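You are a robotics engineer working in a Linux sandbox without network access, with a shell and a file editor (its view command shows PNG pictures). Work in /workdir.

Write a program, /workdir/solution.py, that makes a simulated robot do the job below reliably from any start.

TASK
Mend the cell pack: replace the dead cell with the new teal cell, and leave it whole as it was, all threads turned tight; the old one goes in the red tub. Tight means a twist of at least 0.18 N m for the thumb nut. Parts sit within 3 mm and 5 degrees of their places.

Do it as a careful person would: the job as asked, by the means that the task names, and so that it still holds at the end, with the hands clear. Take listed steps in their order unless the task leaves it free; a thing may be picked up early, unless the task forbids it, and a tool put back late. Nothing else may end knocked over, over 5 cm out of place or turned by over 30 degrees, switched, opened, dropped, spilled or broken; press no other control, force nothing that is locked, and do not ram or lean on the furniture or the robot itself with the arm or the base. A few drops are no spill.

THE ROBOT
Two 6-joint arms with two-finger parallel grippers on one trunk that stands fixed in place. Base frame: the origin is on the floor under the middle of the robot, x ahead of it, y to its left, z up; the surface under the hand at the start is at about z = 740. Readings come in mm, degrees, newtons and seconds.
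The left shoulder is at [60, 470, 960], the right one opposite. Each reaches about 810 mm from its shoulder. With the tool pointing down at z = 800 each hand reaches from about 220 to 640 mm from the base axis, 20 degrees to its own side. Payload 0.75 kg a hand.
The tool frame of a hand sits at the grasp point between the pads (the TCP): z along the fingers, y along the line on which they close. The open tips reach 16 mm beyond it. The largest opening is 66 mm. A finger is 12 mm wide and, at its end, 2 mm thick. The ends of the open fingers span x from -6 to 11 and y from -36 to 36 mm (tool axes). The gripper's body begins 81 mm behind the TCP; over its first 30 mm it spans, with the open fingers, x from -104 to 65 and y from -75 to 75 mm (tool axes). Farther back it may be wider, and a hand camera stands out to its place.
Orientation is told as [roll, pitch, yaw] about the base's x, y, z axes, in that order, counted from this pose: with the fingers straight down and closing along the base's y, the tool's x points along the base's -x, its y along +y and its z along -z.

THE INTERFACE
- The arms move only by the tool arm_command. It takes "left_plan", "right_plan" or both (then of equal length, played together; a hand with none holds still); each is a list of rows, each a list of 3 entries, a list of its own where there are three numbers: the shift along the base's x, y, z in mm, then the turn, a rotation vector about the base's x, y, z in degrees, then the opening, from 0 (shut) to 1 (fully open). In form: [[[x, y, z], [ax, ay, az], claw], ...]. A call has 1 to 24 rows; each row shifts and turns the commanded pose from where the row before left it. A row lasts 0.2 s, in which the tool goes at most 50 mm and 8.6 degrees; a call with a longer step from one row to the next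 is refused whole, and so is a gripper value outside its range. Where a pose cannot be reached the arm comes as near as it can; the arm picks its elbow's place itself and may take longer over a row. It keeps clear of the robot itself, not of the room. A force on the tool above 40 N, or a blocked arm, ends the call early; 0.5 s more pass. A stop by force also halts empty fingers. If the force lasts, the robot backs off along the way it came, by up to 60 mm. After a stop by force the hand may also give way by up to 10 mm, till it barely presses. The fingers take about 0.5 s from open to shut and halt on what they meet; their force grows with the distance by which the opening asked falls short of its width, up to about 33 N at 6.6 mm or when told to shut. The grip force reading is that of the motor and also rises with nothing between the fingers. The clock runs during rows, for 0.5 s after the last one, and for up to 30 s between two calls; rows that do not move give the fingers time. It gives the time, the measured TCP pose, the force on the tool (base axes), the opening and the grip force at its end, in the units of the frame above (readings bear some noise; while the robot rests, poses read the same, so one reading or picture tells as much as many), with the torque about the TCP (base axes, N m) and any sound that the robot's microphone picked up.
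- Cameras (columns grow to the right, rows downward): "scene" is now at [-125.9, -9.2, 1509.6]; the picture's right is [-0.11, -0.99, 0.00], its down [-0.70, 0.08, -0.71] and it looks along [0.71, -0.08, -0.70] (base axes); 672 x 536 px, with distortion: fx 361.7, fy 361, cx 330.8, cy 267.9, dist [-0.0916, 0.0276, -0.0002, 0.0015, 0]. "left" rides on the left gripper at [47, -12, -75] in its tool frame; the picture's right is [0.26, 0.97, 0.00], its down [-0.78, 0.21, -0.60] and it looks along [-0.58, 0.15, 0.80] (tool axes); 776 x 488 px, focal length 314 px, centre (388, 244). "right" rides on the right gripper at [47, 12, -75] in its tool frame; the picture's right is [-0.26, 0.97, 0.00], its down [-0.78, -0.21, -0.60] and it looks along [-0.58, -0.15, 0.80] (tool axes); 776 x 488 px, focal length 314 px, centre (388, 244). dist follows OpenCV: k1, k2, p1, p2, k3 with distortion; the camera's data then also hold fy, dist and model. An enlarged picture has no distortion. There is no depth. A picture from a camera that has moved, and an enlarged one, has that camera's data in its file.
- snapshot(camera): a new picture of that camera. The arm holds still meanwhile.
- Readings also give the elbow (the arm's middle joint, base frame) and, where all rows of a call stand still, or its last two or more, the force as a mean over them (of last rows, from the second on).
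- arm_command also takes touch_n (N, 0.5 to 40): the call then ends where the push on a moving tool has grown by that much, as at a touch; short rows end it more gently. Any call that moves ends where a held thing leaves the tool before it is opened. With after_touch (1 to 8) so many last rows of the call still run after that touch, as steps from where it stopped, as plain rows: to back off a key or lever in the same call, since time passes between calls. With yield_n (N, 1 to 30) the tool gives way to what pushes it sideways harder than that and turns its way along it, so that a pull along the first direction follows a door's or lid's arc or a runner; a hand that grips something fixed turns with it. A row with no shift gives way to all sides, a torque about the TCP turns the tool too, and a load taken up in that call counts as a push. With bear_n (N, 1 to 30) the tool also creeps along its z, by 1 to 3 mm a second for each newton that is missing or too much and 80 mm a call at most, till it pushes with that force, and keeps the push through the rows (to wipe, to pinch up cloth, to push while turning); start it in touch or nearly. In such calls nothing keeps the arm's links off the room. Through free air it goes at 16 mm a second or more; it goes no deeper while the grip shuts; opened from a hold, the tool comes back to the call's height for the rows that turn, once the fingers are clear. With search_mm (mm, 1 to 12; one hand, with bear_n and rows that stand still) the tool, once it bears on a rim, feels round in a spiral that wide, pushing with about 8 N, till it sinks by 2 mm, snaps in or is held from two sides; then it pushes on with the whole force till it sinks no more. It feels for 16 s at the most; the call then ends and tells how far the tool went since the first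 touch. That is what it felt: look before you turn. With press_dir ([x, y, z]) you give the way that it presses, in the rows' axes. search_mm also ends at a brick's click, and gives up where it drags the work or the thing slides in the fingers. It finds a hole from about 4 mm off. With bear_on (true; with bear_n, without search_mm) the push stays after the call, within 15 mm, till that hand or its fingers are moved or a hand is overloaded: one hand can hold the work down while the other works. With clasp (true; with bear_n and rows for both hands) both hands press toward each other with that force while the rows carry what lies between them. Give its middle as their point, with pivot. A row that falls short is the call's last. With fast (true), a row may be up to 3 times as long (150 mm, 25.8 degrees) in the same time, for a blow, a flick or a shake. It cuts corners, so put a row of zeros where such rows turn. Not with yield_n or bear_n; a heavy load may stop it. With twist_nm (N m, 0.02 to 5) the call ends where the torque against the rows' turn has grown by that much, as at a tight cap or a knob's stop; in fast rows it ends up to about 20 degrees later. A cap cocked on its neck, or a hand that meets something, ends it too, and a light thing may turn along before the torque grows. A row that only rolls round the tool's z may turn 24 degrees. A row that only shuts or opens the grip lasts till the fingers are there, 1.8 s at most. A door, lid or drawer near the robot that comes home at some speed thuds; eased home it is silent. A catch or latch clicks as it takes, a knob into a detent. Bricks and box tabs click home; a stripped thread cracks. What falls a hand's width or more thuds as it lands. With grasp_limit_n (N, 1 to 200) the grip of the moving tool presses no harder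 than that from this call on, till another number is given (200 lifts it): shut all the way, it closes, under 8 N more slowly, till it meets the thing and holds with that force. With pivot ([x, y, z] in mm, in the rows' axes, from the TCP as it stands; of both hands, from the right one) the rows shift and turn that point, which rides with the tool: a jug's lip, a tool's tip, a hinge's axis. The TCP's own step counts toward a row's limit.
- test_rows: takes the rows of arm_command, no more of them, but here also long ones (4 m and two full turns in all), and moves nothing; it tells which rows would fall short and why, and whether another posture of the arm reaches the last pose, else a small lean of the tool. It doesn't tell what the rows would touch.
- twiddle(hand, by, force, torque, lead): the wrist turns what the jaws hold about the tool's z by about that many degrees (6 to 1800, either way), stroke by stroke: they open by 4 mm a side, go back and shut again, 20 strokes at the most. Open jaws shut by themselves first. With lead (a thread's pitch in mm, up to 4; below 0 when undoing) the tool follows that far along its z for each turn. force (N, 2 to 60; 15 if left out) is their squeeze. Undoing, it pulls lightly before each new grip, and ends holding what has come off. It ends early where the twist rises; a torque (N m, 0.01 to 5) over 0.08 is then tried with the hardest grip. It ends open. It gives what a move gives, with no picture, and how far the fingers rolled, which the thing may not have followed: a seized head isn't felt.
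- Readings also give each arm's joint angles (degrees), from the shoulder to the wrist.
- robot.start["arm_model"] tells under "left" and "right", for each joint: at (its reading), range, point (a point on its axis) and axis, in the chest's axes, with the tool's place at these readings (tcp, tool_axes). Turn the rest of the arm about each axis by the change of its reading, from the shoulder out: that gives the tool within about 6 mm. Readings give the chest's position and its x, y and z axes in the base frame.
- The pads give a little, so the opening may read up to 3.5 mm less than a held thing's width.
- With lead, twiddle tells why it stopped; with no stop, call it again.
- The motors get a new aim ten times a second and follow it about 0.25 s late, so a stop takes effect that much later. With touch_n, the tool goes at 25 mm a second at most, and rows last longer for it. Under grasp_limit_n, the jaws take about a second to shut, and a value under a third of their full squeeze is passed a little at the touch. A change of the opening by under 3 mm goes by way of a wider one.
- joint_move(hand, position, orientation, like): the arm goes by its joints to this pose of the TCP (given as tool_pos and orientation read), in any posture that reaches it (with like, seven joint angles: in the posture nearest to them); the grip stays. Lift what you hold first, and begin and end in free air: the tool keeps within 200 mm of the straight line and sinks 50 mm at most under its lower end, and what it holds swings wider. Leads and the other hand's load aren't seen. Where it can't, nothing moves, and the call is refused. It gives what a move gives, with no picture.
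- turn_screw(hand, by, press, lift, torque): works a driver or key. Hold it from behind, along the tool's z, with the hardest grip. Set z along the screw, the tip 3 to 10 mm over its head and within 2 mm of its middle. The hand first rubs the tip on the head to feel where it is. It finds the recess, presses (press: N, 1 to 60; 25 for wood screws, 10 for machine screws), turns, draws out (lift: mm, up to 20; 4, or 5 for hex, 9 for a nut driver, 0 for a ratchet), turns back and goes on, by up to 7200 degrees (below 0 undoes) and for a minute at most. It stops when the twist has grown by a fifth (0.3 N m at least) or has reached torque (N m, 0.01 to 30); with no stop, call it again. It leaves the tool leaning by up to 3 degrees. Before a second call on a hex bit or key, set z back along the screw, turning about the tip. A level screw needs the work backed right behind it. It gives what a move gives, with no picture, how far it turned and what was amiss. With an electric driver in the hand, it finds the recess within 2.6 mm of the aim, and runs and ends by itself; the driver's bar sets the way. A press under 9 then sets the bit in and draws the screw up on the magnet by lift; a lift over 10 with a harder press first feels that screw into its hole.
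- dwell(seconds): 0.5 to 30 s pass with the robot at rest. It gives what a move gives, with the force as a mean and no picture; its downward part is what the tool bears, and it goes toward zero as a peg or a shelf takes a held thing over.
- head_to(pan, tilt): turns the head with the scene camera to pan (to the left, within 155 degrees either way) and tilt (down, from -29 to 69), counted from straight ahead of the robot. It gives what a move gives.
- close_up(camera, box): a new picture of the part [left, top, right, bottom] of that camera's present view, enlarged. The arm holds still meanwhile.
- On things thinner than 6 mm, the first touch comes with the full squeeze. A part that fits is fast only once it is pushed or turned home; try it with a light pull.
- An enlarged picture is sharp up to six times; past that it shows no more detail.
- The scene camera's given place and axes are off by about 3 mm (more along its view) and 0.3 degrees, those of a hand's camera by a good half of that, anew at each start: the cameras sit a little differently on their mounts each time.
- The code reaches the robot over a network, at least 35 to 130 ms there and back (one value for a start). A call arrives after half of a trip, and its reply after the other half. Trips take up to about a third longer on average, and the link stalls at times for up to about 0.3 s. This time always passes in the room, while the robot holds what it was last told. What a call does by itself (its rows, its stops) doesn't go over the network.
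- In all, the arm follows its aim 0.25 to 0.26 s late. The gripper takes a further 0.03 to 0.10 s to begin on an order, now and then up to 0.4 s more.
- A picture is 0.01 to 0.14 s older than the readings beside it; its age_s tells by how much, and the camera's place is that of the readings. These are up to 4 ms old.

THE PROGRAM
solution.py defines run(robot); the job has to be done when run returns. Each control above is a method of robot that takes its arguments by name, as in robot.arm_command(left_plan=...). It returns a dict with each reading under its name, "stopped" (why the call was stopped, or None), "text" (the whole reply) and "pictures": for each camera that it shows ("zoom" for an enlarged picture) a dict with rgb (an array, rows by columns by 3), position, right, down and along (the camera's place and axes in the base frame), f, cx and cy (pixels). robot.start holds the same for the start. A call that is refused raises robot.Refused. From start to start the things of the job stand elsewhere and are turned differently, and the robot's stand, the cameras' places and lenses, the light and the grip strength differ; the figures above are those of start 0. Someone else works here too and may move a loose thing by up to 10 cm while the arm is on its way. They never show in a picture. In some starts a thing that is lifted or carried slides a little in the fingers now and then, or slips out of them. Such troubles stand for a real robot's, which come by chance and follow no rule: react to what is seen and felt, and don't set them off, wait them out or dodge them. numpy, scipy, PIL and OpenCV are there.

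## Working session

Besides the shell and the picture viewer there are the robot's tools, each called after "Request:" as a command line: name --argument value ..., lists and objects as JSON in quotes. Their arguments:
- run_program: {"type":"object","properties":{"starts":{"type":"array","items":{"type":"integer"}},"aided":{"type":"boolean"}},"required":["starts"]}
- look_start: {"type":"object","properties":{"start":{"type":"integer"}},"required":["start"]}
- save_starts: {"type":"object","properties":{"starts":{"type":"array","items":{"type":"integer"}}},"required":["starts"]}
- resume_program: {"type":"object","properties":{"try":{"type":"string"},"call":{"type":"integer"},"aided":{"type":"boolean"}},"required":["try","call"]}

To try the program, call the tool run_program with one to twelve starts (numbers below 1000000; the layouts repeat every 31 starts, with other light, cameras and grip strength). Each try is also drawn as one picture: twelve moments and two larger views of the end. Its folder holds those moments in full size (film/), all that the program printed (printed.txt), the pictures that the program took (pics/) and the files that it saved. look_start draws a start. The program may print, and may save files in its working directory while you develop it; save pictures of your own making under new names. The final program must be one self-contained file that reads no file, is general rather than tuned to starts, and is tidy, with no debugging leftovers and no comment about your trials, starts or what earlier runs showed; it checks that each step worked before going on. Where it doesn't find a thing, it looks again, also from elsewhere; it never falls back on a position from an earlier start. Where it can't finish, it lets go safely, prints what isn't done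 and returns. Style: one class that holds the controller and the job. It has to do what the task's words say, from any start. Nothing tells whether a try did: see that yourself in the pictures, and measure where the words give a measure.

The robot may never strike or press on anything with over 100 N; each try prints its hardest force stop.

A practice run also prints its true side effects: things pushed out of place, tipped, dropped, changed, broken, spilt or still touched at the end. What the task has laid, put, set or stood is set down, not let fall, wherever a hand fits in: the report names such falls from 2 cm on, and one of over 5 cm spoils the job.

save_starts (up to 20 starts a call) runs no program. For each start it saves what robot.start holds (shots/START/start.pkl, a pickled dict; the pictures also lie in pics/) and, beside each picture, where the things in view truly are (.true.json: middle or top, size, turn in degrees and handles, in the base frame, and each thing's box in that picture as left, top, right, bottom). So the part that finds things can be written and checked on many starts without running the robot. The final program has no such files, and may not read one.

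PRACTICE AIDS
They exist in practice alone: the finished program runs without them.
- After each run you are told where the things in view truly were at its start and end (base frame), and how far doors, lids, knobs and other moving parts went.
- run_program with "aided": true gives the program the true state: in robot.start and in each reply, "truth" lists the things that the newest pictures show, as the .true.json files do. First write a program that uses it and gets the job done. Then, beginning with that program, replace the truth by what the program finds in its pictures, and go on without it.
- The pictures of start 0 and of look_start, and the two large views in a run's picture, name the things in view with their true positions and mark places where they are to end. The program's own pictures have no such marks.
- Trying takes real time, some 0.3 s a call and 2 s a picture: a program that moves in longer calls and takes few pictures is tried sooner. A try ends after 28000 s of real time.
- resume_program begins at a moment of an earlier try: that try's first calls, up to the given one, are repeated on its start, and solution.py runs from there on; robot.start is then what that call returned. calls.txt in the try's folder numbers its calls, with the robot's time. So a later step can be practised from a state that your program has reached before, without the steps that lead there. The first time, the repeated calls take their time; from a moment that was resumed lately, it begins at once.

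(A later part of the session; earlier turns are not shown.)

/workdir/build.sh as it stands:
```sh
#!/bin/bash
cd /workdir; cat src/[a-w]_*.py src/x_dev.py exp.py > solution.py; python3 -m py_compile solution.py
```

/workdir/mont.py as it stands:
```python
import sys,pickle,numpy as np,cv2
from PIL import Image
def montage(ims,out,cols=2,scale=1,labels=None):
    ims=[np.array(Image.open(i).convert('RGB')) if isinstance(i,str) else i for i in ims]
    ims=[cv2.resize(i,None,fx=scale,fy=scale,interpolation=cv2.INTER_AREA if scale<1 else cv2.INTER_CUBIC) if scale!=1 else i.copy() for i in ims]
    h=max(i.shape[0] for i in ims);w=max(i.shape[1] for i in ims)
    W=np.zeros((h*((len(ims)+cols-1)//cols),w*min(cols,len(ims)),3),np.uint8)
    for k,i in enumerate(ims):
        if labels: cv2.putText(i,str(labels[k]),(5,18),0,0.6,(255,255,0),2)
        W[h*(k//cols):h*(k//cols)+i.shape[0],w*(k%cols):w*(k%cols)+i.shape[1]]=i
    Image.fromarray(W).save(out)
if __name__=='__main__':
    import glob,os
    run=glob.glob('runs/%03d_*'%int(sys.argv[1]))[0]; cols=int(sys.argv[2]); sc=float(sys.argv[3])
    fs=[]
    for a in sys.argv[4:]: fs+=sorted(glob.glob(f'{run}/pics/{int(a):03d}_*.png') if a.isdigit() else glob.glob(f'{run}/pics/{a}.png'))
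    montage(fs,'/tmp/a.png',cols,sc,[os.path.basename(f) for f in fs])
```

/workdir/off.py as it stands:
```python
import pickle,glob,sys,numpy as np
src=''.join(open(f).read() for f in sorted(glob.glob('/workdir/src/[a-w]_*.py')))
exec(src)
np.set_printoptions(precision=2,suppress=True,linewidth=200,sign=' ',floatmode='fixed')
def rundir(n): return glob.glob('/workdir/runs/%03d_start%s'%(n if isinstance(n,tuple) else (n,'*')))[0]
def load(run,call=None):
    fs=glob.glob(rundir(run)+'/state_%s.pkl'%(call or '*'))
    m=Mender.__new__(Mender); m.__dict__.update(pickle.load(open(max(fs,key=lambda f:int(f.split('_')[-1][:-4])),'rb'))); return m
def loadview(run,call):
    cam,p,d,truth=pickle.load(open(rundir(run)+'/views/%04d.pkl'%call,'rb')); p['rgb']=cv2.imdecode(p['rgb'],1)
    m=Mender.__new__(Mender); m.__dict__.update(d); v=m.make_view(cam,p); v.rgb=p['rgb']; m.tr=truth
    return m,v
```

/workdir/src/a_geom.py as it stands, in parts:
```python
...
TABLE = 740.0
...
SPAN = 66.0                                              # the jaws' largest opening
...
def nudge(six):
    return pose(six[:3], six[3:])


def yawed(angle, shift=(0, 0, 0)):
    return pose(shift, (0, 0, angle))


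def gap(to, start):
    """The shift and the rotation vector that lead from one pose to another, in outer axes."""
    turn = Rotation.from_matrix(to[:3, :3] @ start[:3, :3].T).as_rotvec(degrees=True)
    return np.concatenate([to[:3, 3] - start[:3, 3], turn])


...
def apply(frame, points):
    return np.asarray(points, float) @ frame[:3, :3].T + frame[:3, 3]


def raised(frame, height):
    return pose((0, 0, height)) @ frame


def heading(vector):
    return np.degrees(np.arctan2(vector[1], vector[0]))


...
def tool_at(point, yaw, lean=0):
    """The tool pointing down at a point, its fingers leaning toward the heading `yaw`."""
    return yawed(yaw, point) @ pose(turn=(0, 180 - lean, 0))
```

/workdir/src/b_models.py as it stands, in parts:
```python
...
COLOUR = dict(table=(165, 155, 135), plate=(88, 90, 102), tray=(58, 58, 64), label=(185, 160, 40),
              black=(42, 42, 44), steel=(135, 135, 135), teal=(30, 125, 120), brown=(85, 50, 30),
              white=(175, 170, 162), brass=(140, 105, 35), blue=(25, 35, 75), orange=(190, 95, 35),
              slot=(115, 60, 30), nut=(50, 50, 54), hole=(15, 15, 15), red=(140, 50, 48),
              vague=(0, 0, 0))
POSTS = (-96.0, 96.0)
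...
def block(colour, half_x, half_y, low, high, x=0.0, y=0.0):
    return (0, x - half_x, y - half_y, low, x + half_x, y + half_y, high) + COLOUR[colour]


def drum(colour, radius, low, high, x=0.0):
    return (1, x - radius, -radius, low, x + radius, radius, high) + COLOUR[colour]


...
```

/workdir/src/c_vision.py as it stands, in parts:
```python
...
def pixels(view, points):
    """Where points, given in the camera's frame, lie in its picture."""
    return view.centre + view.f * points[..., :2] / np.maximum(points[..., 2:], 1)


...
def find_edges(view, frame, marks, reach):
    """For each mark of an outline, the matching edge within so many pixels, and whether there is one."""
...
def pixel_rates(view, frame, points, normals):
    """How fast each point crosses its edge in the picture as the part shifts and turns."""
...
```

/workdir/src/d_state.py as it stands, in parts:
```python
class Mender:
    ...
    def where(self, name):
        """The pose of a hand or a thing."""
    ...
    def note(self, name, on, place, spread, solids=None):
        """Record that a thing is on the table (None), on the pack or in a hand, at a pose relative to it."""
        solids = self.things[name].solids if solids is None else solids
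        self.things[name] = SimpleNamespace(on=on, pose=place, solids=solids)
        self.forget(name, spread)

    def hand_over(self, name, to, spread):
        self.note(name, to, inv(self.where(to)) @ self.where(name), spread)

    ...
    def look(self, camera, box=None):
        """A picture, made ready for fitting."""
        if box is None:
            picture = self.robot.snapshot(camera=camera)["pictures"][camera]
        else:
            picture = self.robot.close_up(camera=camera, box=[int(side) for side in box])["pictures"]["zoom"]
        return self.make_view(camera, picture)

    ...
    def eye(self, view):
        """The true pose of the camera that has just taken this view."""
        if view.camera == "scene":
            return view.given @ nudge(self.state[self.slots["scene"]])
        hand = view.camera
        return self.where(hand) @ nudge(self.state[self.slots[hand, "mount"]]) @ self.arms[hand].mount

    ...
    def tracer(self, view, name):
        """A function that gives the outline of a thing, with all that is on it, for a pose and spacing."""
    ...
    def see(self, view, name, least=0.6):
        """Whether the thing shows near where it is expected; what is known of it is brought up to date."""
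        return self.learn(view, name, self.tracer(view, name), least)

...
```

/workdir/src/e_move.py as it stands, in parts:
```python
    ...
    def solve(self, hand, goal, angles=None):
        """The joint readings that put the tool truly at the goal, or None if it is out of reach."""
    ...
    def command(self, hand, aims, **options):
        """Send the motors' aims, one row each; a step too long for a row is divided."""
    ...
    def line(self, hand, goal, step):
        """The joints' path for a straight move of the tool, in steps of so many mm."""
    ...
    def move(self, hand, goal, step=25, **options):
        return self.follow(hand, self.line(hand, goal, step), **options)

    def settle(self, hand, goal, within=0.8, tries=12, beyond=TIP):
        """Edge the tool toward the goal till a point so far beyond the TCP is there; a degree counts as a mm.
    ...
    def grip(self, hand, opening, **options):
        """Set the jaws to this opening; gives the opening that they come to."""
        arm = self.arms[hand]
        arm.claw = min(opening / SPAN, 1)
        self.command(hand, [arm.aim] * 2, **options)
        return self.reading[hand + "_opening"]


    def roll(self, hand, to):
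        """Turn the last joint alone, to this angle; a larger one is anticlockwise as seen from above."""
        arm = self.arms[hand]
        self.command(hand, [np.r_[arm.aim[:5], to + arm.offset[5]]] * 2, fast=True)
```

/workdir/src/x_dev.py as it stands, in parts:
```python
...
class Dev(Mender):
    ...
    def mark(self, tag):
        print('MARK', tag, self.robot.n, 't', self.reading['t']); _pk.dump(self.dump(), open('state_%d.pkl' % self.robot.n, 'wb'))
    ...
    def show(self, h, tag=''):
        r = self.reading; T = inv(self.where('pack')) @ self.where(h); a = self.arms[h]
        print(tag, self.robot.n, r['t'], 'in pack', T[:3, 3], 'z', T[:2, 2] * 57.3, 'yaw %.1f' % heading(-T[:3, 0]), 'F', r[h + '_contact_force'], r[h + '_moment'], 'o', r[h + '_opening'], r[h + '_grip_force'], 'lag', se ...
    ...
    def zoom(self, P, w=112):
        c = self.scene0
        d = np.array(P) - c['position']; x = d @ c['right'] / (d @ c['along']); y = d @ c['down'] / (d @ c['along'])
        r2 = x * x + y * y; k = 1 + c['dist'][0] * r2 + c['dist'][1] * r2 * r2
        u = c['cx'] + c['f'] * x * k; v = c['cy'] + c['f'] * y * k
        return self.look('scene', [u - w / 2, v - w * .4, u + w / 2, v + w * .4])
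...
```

View /tmp/a.png

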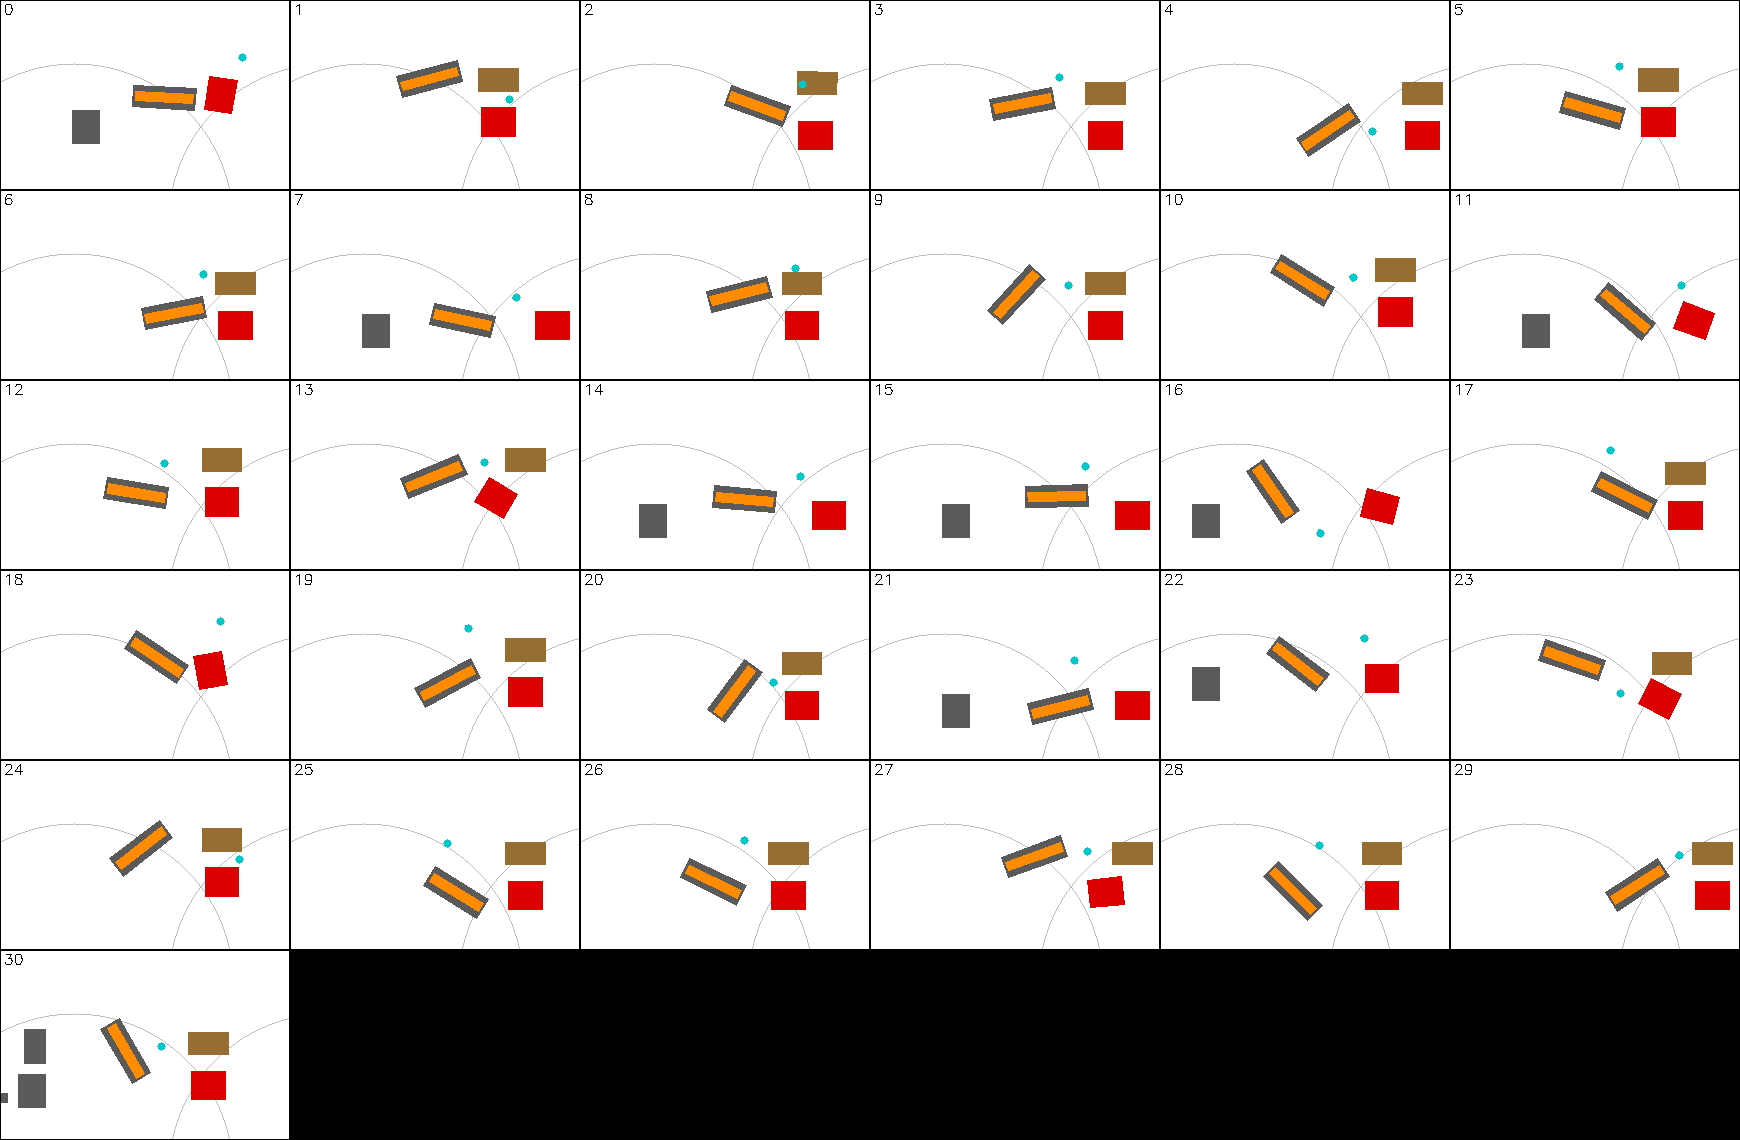

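```bash
cd /workdir && python3 - <<'EOF'
s=open('src/e_move.py').read()
s=s[:s.index("    def roll(")]+'''    def roll(self, hand, opening, to, **options):
        """Set the jaws, then turn the last joint alone to this angle (anticlockwise from above is up)."""
        arm = self.arms[hand]
        arm.claw = opening / SPAN
        return self.command(hand, [arm.aim, np.r_[arm.aim[:5], to + arm.offset[5]]], **options)
'''
open('src/e_move.py','w').write(s)
EOF
cat > exp.py <<'EOF'
RESUME=('016_start5',106)
def experiment(m):
    h='left'; a=m.arms[h]
    def over(g,z=TABLE+150):
        T=m.where(h); m.move(h,raised(T,max(z-T[2,3],1)),12); m.move(h,raised(g,z-g[2,3]))
    def put(name,place):
        g=place@inv(m.where(name))@m.where(h); over(g); m.move(h,raised(g,10),20); m.move(h,raised(g,-2),3,free=False); print('put',gap(m.where(name),place))
        m.hand_over(name,None,[1,1,.3,.3,.3,1]); m.grip(h,m.reading[h+'_opening']+16); m.move(h,raised(g,30),10); m.see(m.look(h),name)
    m.hand_over('nut 0',h,[1,1,1,1,1,1]); m.note('nut 0',h,inv(tool_at((0,0,19),0)),[1,1,2,2,2,.1]); m.see(m.look(h),'nut 0')
    m.roll(h,0,0,fast=True)
    put('nut 0',yawed(0,(420,535,TABLE)))
    g=m.where('pack')@tool_at((96,0,145),90); over(g); m.move(h,g); m.see(m.look(h),'pack')
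    g=m.where('pack')@tool_at((96,0,117),90); m.move(h,g,8); m.settle(h,g,1); m.show(h); z=0
    for i in range(10):
        m.roll(h,38,-165,fast=True); m.show(h,'back')
        T=inv(m.where('pack'))@m.where(h); g=m.where('pack')@tool_at((96,0,117+z*.8),heading(-T[:3,0])); e=gap(g,m.where(h))
        if norm(e[:2])>1.8 or abs(e[2])>2: m.settle(h,g,1.2)
        m.roll(h,0,165,fast=True); m.show(h,'turned'); z+=330/360
        if i>5:
            g=m.where(h); m.move(h,raised(g,6),3,free=False); m.show(h,'pull')
            if m.where(h)[2,3]-g[2,3]>3: break
            m.move(h,raised(g,-1),3,free=False)
    m.move(h,raised(m.where(h),20),5); m.roll(h,0,0,fast=True)
    m.note('nut 1',h,inv(tool_at((0,0,19),0)),[1,1,2,2,2,.1]); m.see(m.look(h),'nut 1')
    put('nut 1',yawed(0,(485,535,TABLE)))
    m.mark('nuts off')
    g=m.where('pack')@tool_at((0,0,104.5),180); m.grip(h,56); over(g); m.move(h,raised(g,30)); m.see(m.look(h),'pack'); m.move(h,g,8); m.settle(h,g,1); m.grip(h,0); m.show(h,'cover')
    m.hand_over('cover',h,[.5,.5,.5,1,1,1]); m.move(h,raised(g,30),4,free=False); m.show(h,'lifted'); v=m.look(h); m.see(v,'cover')
    P=apply(m.where('pack'),(0,0,80)); m.zoom(P,100)
    put('cover',yawed(180,(480,410,TABLE)))
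    m.mark('cover off')
    over(m.where(h)); m.zoom(P,90); m.zoom(apply(m.where('pack'),(-50,0,80)),50); m.zoom(apply(m.where('pack'),(50,0,80)),50)
    m.grip(h,66)
    for p,y in (((0,-35,140),90),((-50,-20,135),90),((50,-20,135),90),((60,0,135),180),((0,0,135),180),((0,0,135),90),((-60,0,135),0)):
        m.move(h,m.where('pack')@tool_at(p,y)); m.see(m.look(h),'pack')
EOF
./build.sh
```

```text
(no output)
```

Request:
resume_program --try "016_start5" --call 106 --aided true

```text
start 5: the program ran to its end; ended at 363 s after 100 calls; force stops 0; side effects: none; picture: runs/017_start5/film.png
truly, at the start (base frame, mm): cell pack base middle [475.0, 215.0, 794.0], turned -106.0 degrees; teal cell middle [494.0, 278.0, 785.0], turned -106.0 degrees; teal cell middle [486.0, 253.0, 785.0], turned -106.0 degrees; teal cell middle [479.0, 228.0, 785.0], turned -106.0 degrees; teal cell middle [639.0, 115.0, 772.0], turned 174.0 degrees; teal cell middle [464.0, 178.0, 785.0], turned -106.0 degrees; teal cell middle [457.0, 153.0, 785.0], turned -106.0 degrees; cell spacer middle [475.0, 215.0, 805.0], turned -106.0 degrees; charge board middle [475.0, 216.0, 823.0], turned -106.0 degrees; pack cover middle [475.0, 215.0, 832.0], turned -106.0 degrees; thumb nut middle [502.0, 308.0, 844.0], turned -106.0 degrees; thumb nut middle [449.0, 123.0, 844.0], turned -106.0 degrees; dead cell middle [472.0, 203.0, 785.0], turned -106.0 degrees; red tub top [432.0, -28.0, 744.0], turned -90.0 degrees; reject tub middle [432.0, -28.0, 757.0], turned -90.0 degrees; cell holder middle [587.0, -28.0, 750.0], turned -90.0 degrees
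truly, at the end (base frame, mm): cell pack base middle [475.0, 215.0, 794.0], turned -107.0 degrees; teal cell middle [493.0, 277.0, 785.0], turned -106.0 degrees; teal cell middle [486.0, 252.0, 785.0], turned -106.0 degrees; teal cell middle [479.0, 227.0, 785.0], turned -107.0 degrees; teal cell middle [639.0, 115.0, 772.0], turned 174.0 degrees; teal cell middle [464.0, 178.0, 785.0], turned -106.0 degrees; teal cell middle [457.0, 153.0, 785.0], turned -106.0 degrees; cell spacer middle [475.0, 215.0, 805.0], turned -107.0 degrees; charge board middle [475.0, 215.0, 823.0], turned -106.0 degrees; pack cover middle [482.0, 407.0, 744.0], turned -180.0 degrees; thumb nut middle [422.0, 533.0, 747.0], turned -67.0 degrees; thumb nut middle [489.0, 533.0, 747.0], turned -80.0 degrees; dead cell middle [471.0, 202.0, 785.0], turned -106.0 degrees; red tub top [432.0, -28.0, 744.0], turned -90.0 degrees; leaflet middle [786.0, 323.0, 873.0], turned -96.0 degrees; reject tub middle [432.0, -28.0, 757.0], turned -90.0 degrees
```

```bash
cd /workdir; ./lg 17; python3 mont.py 17 3 .75 $(ls runs/017_start5/pics/*.png | tail -12 | xargs -n1 basename | cut -c1-3)
```

```text
 fit 107 left nut 0 44 0.98 [-0.14 -0.01 -0.44 -0.19 0.46 -0.] 0.0s
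put [2.24 0.55 -0.69 -0.03 -0.43 -0.03]
 fit 115 left nut 0 52 0.83 [-0.01 -0.19 0.41 0.03 -0.04 -0.01] 0.3s
 fit 119 left pack 612 0.93 [0.01 0.81 0.26 0.03 -0.03 -0.15] 0.2s
 settle 120 2 True [-0.8 -0.52 -0.64 0.01 0.29 0.22] [-0.85 0. -0.5 0.21 0.33 -0.04]
 122 203.5 [95.76 0.82 117.5] z [0.11 0.38] yaw 90.0 F [-0.7, 0.7, -2.2] [-0.07, -0.25, 0.02] o 39.9 0.0 lag [-0.02 -0.01 0.03 0.29 0.03 -0.1]
back 123 206.0 [96.12 -0.42 120.22] z [0.17 -0.23] yaw -97.7 F [-5.8, 3.4, -1.1] [-0.08, 0.01, 0.02] o 38.1 0.0 lag [0.01 0.03 0.49 -0.02 -0.94 -0.64]
 settle 123 5 True [0.43 -0. -3.22 0.1 -0.27 -0.] [-0.61 0.78 -1.45 0.1 -0.51 -0.08]
turned 129 217.0 [96.68 -2.86 120.42] z [-0.18 -0.37] yaw -129.1 F [-10.7, 6.7, -3.8] [-0.33, -0.02, -0.03] o 23.8 33.3 lag [-0.3 -0.69 0.06 0.12 -0.56 0.43]
back 130 220.8 [95.4 -0.53 122.5] z [0.28 -0.17] yaw -97.3 F [0.3, 0.3, -3.1] [-0.03, 0.02, 0.01] o 37.8 0.1 lag [0.07 -0.59 0.31 -0.2 -0.53 -0.89]
 settle 130 2 True [0.34 -0.72 -4.77 0.22 -0.24 -0.] [-0.05 -0.35 -0.78 -0.07 -0.52 0.31]
turned 133 227.5 [99.68 -0.76 121.09] z [0.29 -0.1] yaw -129.2 F [-14.3, 8.4, -6.2] [-0.04, -0.16, 0.02] o 23.6 32.8 lag [-0.44 0.31 0.26 -0.08 -0.44 0.6]
back 134 231.1 [95.56 1.66 121.14] z [0.27 0.04] yaw -97.2 F [-6.5, 6.9, -2.9] [-0.11, -0.03, 0.06] o 38.6 0.1 lag [0.06 0.31 0.28 0.03 -0.34 -1.02]
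 settle 134 5 True [-1.72 0.05 -2.68 0.27 -0.04 0.] [0.14 0.1 -0.2 -0.29 -1.2 -0.03]
turned 140 242.0 [99.37 -0.12 119.08] z [0.19 -0.87] yaw -129.0 F [-10.7, 7.1, 0.4] [-0.3, -0.12, -0.03] o 23.5 33.2 lag [-0.36 1.12 0.39 0.08 0.06 0.61]
back 141 245.6 [96.25 0.3 118.24] z [0.23 -1.15] yaw -97.4 F [-6.0, 4.7, 0.8] [0.13, 0.14, -0.02] o 38.7 0.0 lag [0.02 1.08 0.29 -0.05 -0.04 -0.6]
turned 142 249.4 [98.79 -0.85 119.1] z [-0.03 -1.16] yaw -129.1 F [-14.0, 9.5, -0.8] [-0.24, -0.23, 0.01] o 23.8 33.3 lag [-0.37 1.05 0.52 0.17 -0.35 0.66]
back 143 253.2 [95.78 -1.27 116.48] z [0.19 -1.55] yaw -97.3 F [-8.6, 6.9, -0.5] [-0.09, 0.07, 0.05] o 38.6 0.1 lag [0.05 1.02 0.03 -0.19 -0.1 -0.62]
 settle 143 6 True [1.15 -0.57 3.46 -0.26 -1.54 -0.01] [-0.19 -0.67 0.31 0.11 -0.98 0.05]
turned 150 265.7 [97.95 -1.01 120.15] z [0.48 -0.62] yaw -128.8 F [-10.1, 6.2, -0.3] [0.11, 0.04, -0.07] o 23.6 32.7 lag [-0.34 1.21 0.19 0.15 0.02 0.6]
back 151 269.5 [95.47 -0.65 118.65] z [0.61 -0.96] yaw -97.1 F [-11.1, 8.3, 0.4] [0.04, -0.04, 0.02] o 38.6 0.0 lag [0.02 1.07 0.14 -0.1 -0.05 -0.7]
 settle 151 2 True [0.47 -0.69 2.02 0.31 -1.09 -0.01] [-0.55 -0.02 -1.32 0.44 -0.8 -0.04]
turned 154 276.3 [97.49 0.43 124.74] z [0.65 -0.24] yaw -128.5 F [-6.4, 3.4, -5.8] [-0.15, 0.0, -0.07] o 23.6 33.1 lag [-0.3 0.32 0.11 0.28 0.07 0.39]
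back 155 280.1 [95.51 0.85 125.81] z [0.95 -0.52] yaw -96.8 F [-5.6, 5.5, -1.1] [-0.02, 0.05, 0.07] o 37.5 0.0 lag [0.06 0.39 0.19 -0.11 -0.21 -0.81]
 settle 155 1 True [-0.95 -0.23 -4.41 0.76 -0.77 -0.] [-0.19 0.79 -1.61 -0.3 -0.33 0.21]
turned 157 285.4 [97.91 -0.33 123.33] z [-0.49 -0.18] yaw -129.3 F [-12.9, 10.4, 0.8] [-0.07, -0.16, -0.01] o 23.7 33.0 lag [-0.18 1.31 0.19 0.29 -0.1 0.4]
pull 158 286.8 [98.4 1.77 132.34] z [-0.32 0.21] yaw -128.8 F [-0.7, 0.6, -7.5] [-0.22, -0.13, 0.05] o 23.7 33.6 lag [-0.13 -1.19 0.01 0.14 0.07 -0.29]
 fit 161 left nut 1 44 1.00 [1.42 -0.2 0.11 -0.03 1.73 0.] 0.0s
put [4.08 -0.52 0.34 0.01 -0.76 -0.02]
 fit 168 left nut 1 52 0.84 [0.47 0.11 -0.21 -0.01 0.02 -0.01] 0.2s
MARK nuts off 168 t 303.1
 fit 174 left pack 520 0.99 [-0.2 -0.53 0. 0.12 -0.06 -0.11] 0.2s
 settle 175 0 True [-0.55 -0.27 -0.52 -0.29 0.15 0.16] [-0.55 -0.27 -0.52 -0.29 0.15 0.16]
cover 176 318.9 [-0.08 0.41 104.59] z [-0.24 0.02] yaw 179.8 F [1.5, 0.1, 8.8] [-0.12, 0.19, -0.02] o 32.9 32.8 lag [-0.26 1.13 0.56 0.39 -0.27 -0.17]
lifted 177 321.4 [-0.66 -0.36 134.43] z [-0.23 -0.01] yaw -179.9 F [-1.1, 0.5, -8.5] [-0.06, -0.25, 0.04] o 32.9 32.9 lag [-0.21 -1.11 -0.63 0.36 0.2 -0.4]
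 fit 178 left cover 538 1.00 [0.05 0.45 -0.24 0.41 0.05 -0.23] 0.1s
put [1.9 -0.95 -0.53 -0.08 -0.33 -0.18]
 fit 186 left cover 449 0.98 [0.02 0.08 -0.1 0.03 -0.22 -0.09] 0.1s
MARK cover off 186 t 335.2
 fit 194 left pack 283 0.74 [0.44 -0.18 -0.07 -0.04 -0.06 -0.1] 0.5s
 fit 196 left pack 336 0.71 [0.02 -0.17 -0.17 -0.09 0.03 -0.07] 0.6s
 fit 198 left pack 333 0.72 [0.38 -0.26 -0.27 -0.05 -0.1 -0.04] 0.6s
 fit 200 left pack 251 0.55 [0.06 -0.63 0.06 -0.04 -0.01 -0.05] 0.5s
 fit 202 left pack 200 0.54 [-0.02 -0.72 0.05 -0.05 0.01 0.] 0.5s
 fit 204 left pack 340 0.66 [0.31 -0.18 -0.17 -0.07 -0.06 -0.07] 0.6s
 fit 206 left pack 302 0.67 [0.55 -0.38 -0.09 0.01 0. -0.09] 0.7s
MARK end 206 t 363.0
cpu 10.392489819
```

View /tmp/a.png

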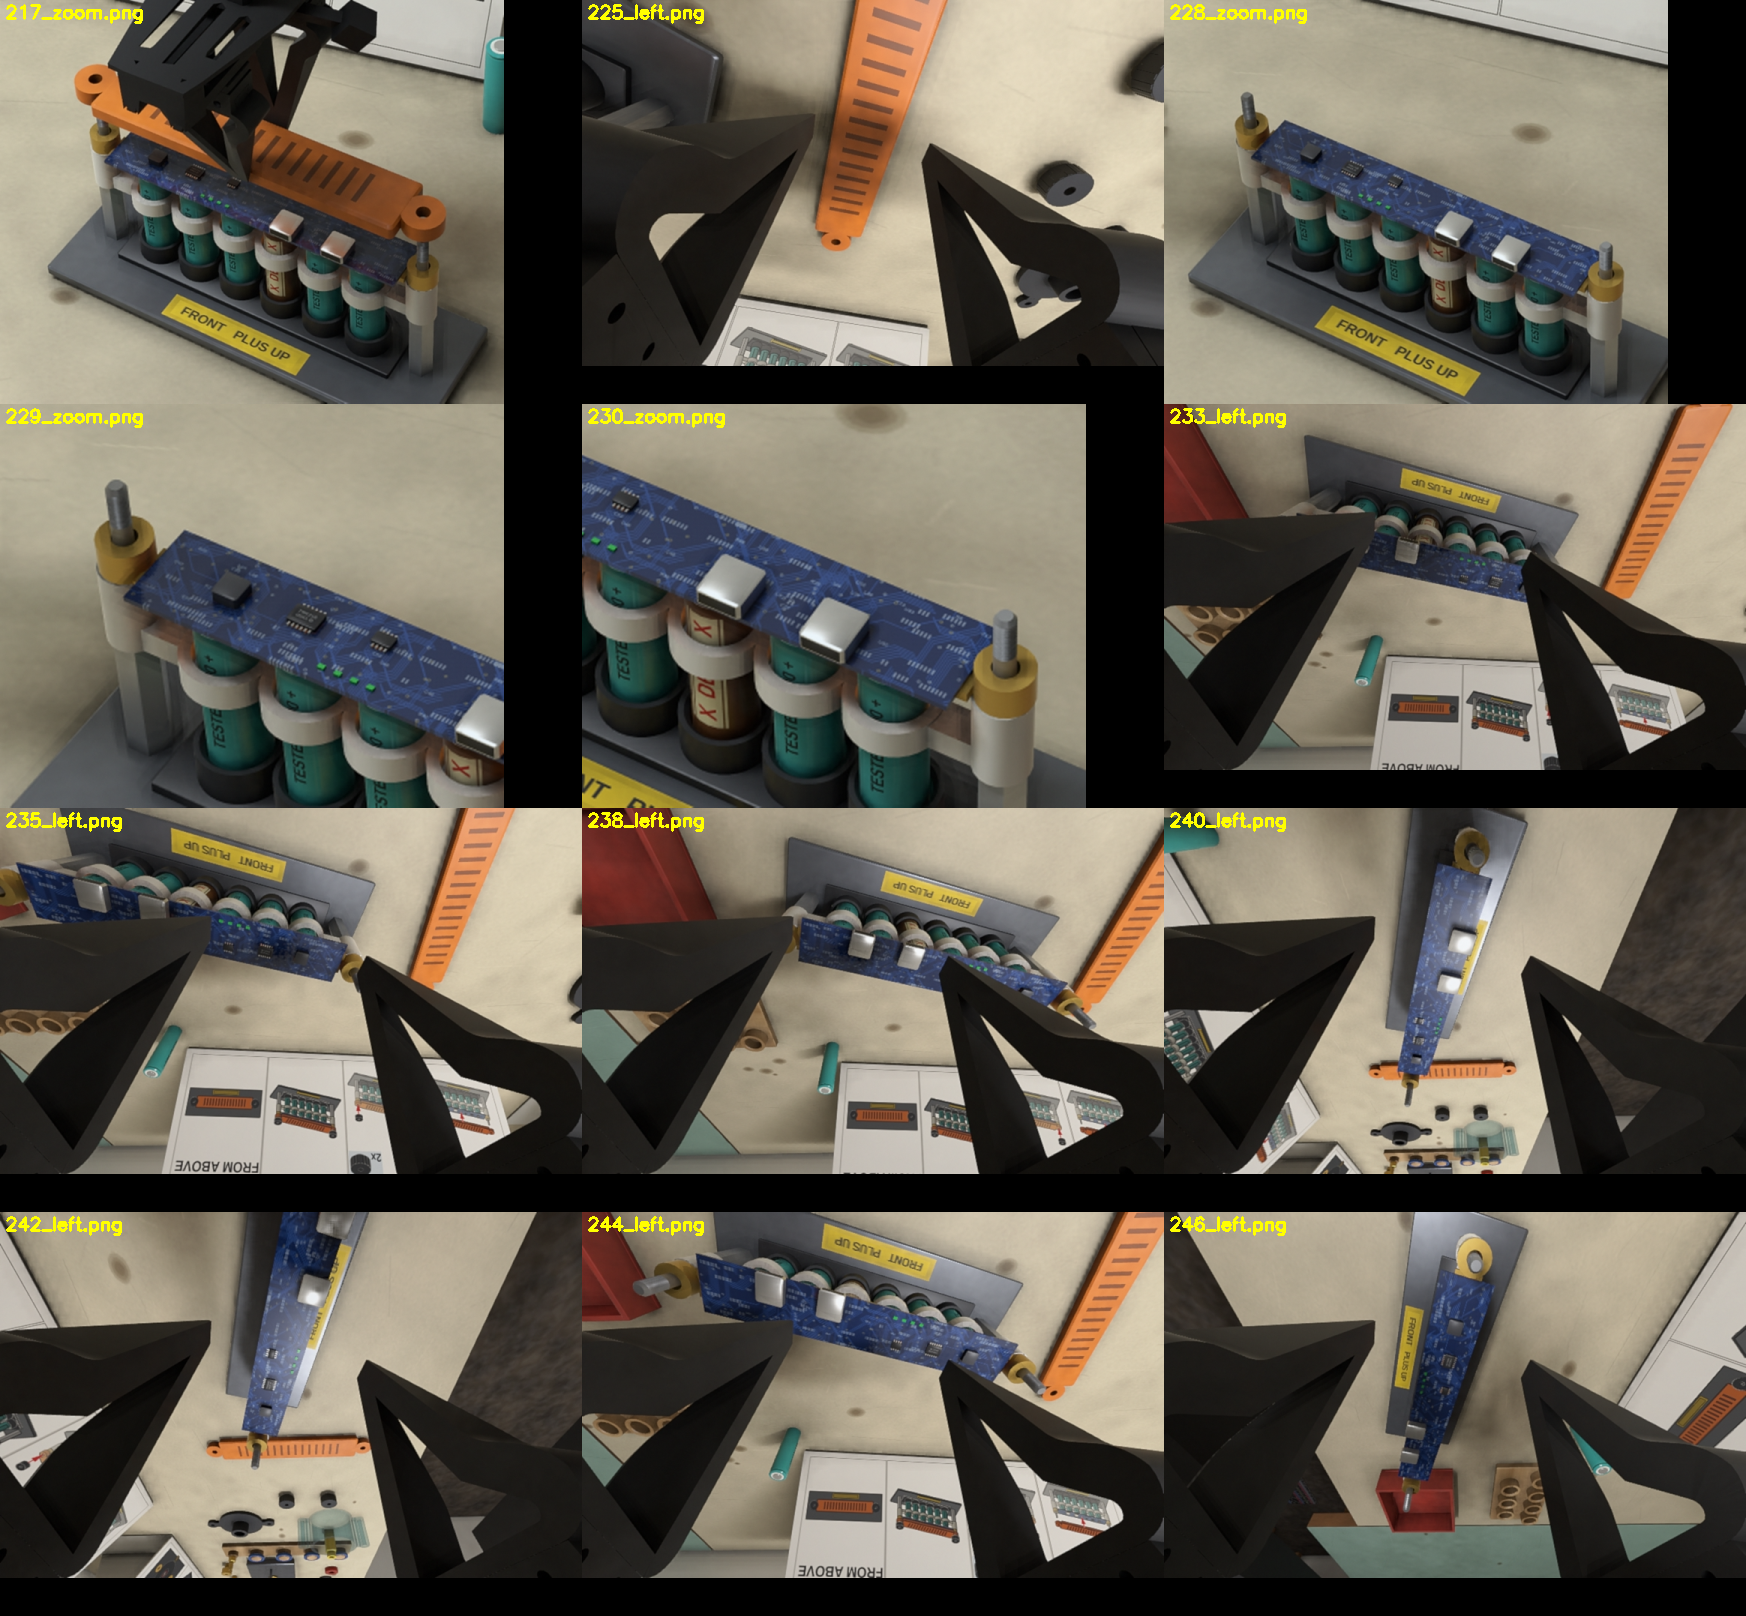

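```bash
cd /workdir && ls runs/017_start5/views | tr '\n' ' ' && cat >> off.py <<'EOF'
from mont import montage
def rectify(m,v,frame,z,xr,yr,k=6):
    X,Y=np.meshgrid(np.arange(xr[0],xr[1],1/k),np.arange(yr[1],yr[0],-1/k))
    p=pixels(v,apply(inv(m.eye(v))@frame,np.stack([X,Y,0*X+z],-1)))
    im=cv2.remap(v.rgb,p.astype(np.float32),None,cv2.INTER_CUBIC)
    for x in range(int(np.ceil(xr[0]/10))*10,int(xr[1]),10):
        u=int((x-xr[0])*k); cv2.line(im,(u,0),(u,8),(255,255,0)); cv2.putText(im,str(x),(u-10,20),0,.35,(255,255,0))
        for y in range(int(np.ceil(yr[0]/10))*10,int(yr[1]),10): cv2.circle(im,(u,int((yr[1]-y)*k)),1,(255,255,0),-1)
    return im
def tune(views,name,shape,p0,free,part=None,iters=4,verbose=True):
    """views: list of (m,v); adjusts shape parameters together with each view's pose"""
    from scipy.optimize import least_squares
    p=dict(p0); part=part or name
    frames=[inv(m.eye(v))@m.where(name) for m,v in views]
    for it in range(iters):
        S=shape(p); dS=[(shape({**p,k:p[k]+1})-S) for k in free]; A=[];b=[]
        for i,(m,v) in enumerate(views):
            m.things[part].solids=S; tr=m.tracer(v,name); mk=tr(frames[i],3); e,ok=find_edges(v,frames[i],mk,(5,4,3,2.5)[min(it,3)])
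            P,N,e=mk.points[ok],mk.normals[ok],e[ok]; miss=((pixels(v,apply(frames[i],P))-e)*N).sum(1); R=pixel_rates(v,frames[i],P,N)
            L=apply(inv(m.where(part))@m.where(name),P); lo,hi=S[:,1:4],S[:,4:7]; sh=(L[:,None]-lo)/np.maximum(hi-lo,1e-6)
            onb=(np.abs(sh)<1e-4)|(np.abs(sh-1)<1e-4); ins=((sh>-1e-4)&(sh<1+1e-4)).all(2); rad=np.abs(norm(sh[...,:2]-.5,axis=2)-.5)<1e-4
            own=ins&np.where(S[:,0]>0,rad,onb.sum(2)>=2); j=own.argmax(1); has=own.any(1); s=sh[np.arange(len(j)),j]
            D=np.stack([((d[j,1:4]*(1-s)+d[j,4:7]*s)*R[:,:3]).sum(1)*has for d in dS],1)
            a=np.zeros((len(P),6*len(views))); a[:,6*i:6*i+6]=R; A.append(np.c_[D,a]); b.append(miss)
            if it==iters-1 and verbose: print('share %.2f'%((np.abs(miss)<1.2).sum()/len(ok)),len(ok),end='; ')
        A=np.vstack(A);b=np.concatenate(b);x=np.zeros(A.shape[1])
        for _ in range(8):
            w=1/(1+((A@x+b)/(1.5 if it<2 else .8))**2)**2; H=A.T@(A*w[:,None])+np.eye(len(x))*.3; x=-np.linalg.solve(H,A.T@(w*b))
        for k,d in zip(free,x): p[k]+=d
        for i in range(len(views)): frames[i]=frames[i]@nudge(x[len(free)+6*i:][:6])
    print({k:(round(p[k],2),round(float(s),2)) for k,s in zip(free,np.sqrt(np.diag(inv(H))))})
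    return p,frames
def overlay(m,v,name,T=None,sc=1):
    T=inv(m.eye(v))@m.where(name) if T is None else T; mk=m.tracer(v,name)(T,4); im=cv2.resize(v.rgb,None,fx=sc,fy=sc,interpolation=cv2.INTER_CUBIC)
    if len(mk.points):
        p=pixels(v,apply(T,mk.points)); e,ok=find_edges(v,T,mk,2.5); d=norm(e-p,axis=1)
        for a,o,dd in zip((p+.5)*sc-.5,ok,d): cv2.circle(im,tuple(np.round(a*16).astype(int)),14,(0,255,0) if o and dd<1.2 else (255,0,255),-1,cv2.LINE_AA,4)
    return im
EOF
cat > t10.py <<'EOF'
from off import *
ims=[]
for c in (190,204,206):
    m,v=loadview(17,c); m.see(v,'pack',.3); ims.append(rectify(m,v,m.where('pack'),80,(-115,115),(-25,25),7))
montage(ims,'/tmp/a.png',1)
EOF
python3 t10.py
```

```text
0107.pkl 0115.pkl 0119.pkl 0161.pkl 0168.pkl 0174.pkl 0178.pkl 0179.pkl 0186.pkl 0189.pkl 0190.pkl 0191.pkl 0194.pkl 0196.pkl 0198.pkl 0200.pkl 0202.pkl 0204.pkl 0206.pkl 
```

View /tmp/a.png

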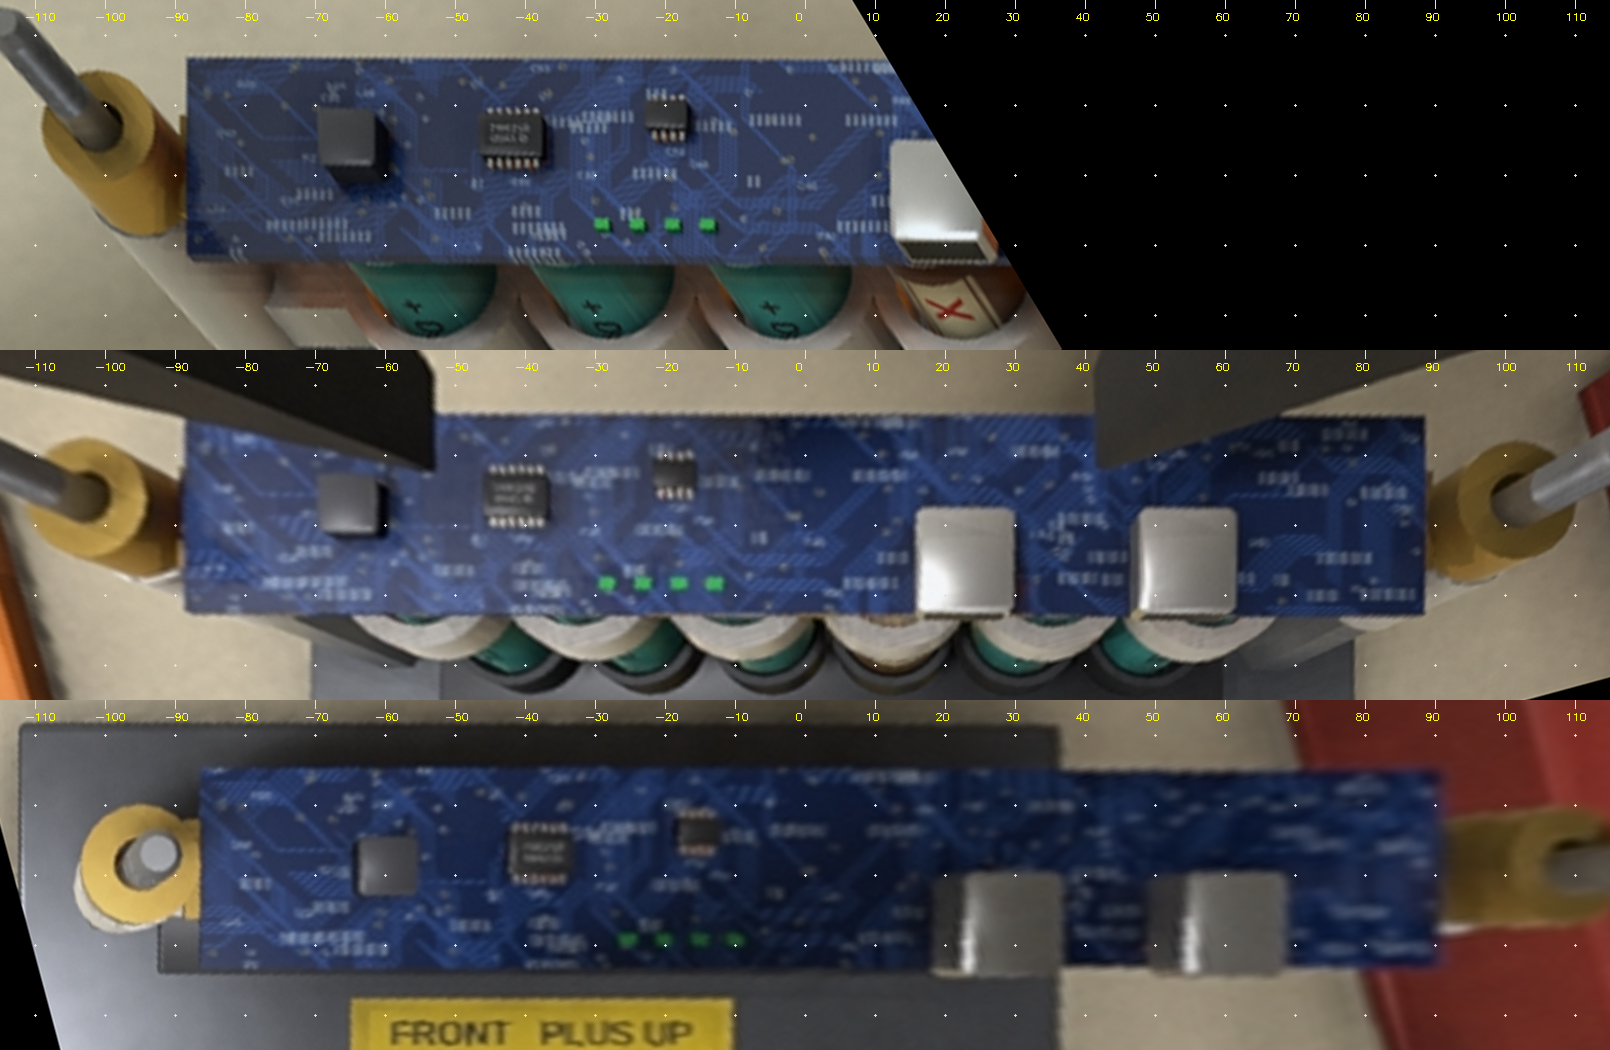

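```bash
cd /workdir && cat > t10.py <<'EOF'
from off import *
COLOUR['blue']=(40,52,95)
def shape(p):
    return np.array([drum("brass", p['r'], 0, p['h'], x) for x in POSTS] + [drum("vague", 3.8, p['h'], p['h']+.05, x) for x in POSTS]+[block("blue", p['x'], p['y'], p['z0'], p['z1']),block("vague",90,7,0,1)]
      +[block("steel",p['ux'],p['uy'],p['z1'],p['uz'],x,p['uc']) for x in (p['u1'],p['u2'])])
p0=dict(r=7.95,h=10,x=87,y=14,z0=2.6,z1=4.2,ux=6.5,uy=7,uz=10,u1=22,u2=52,uc=-8)
V=[loadview(17,c) for c in (189,190,191,194,196,198,200,202,204,206)]
p,F=tune(V,'pack',shape,p0,list(p0),'board')
montage([overlay(*V[i],'pack',F[i]) for i in (0,6,8,9)],'/tmp/a.png',2)
EOF
python3 t10.py
```

```text
share 0.79 1798; share 0.62 1229; share 0.63 1643; share 0.88 691; share 0.87 824; share 0.84 827; share 0.69 722; share 0.67 607; share 0.84 938; share 0.82 677; {'r': (np.float64(7.89), 0.03), 'h': (np.float64(9.91), 0.1), 'x': (np.float64(86.3), 0.05), 'y': (np.float64(13.81), 0.03), 'z0': (np.float64(3.32), 0.06), 'z1': (np.float64(5.38), 0.05), 'ux': (np.float64(6.56), 0.03), 'uy': (np.float64(7.17), 0.05), 'uz': (np.float64(9.35), 0.1), 'u1': (np.float64(22.44), 0.04), 'u2': (np.float64(52.34), 0.04), 'uc': (np.float64(-7.71), 0.05)}
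```

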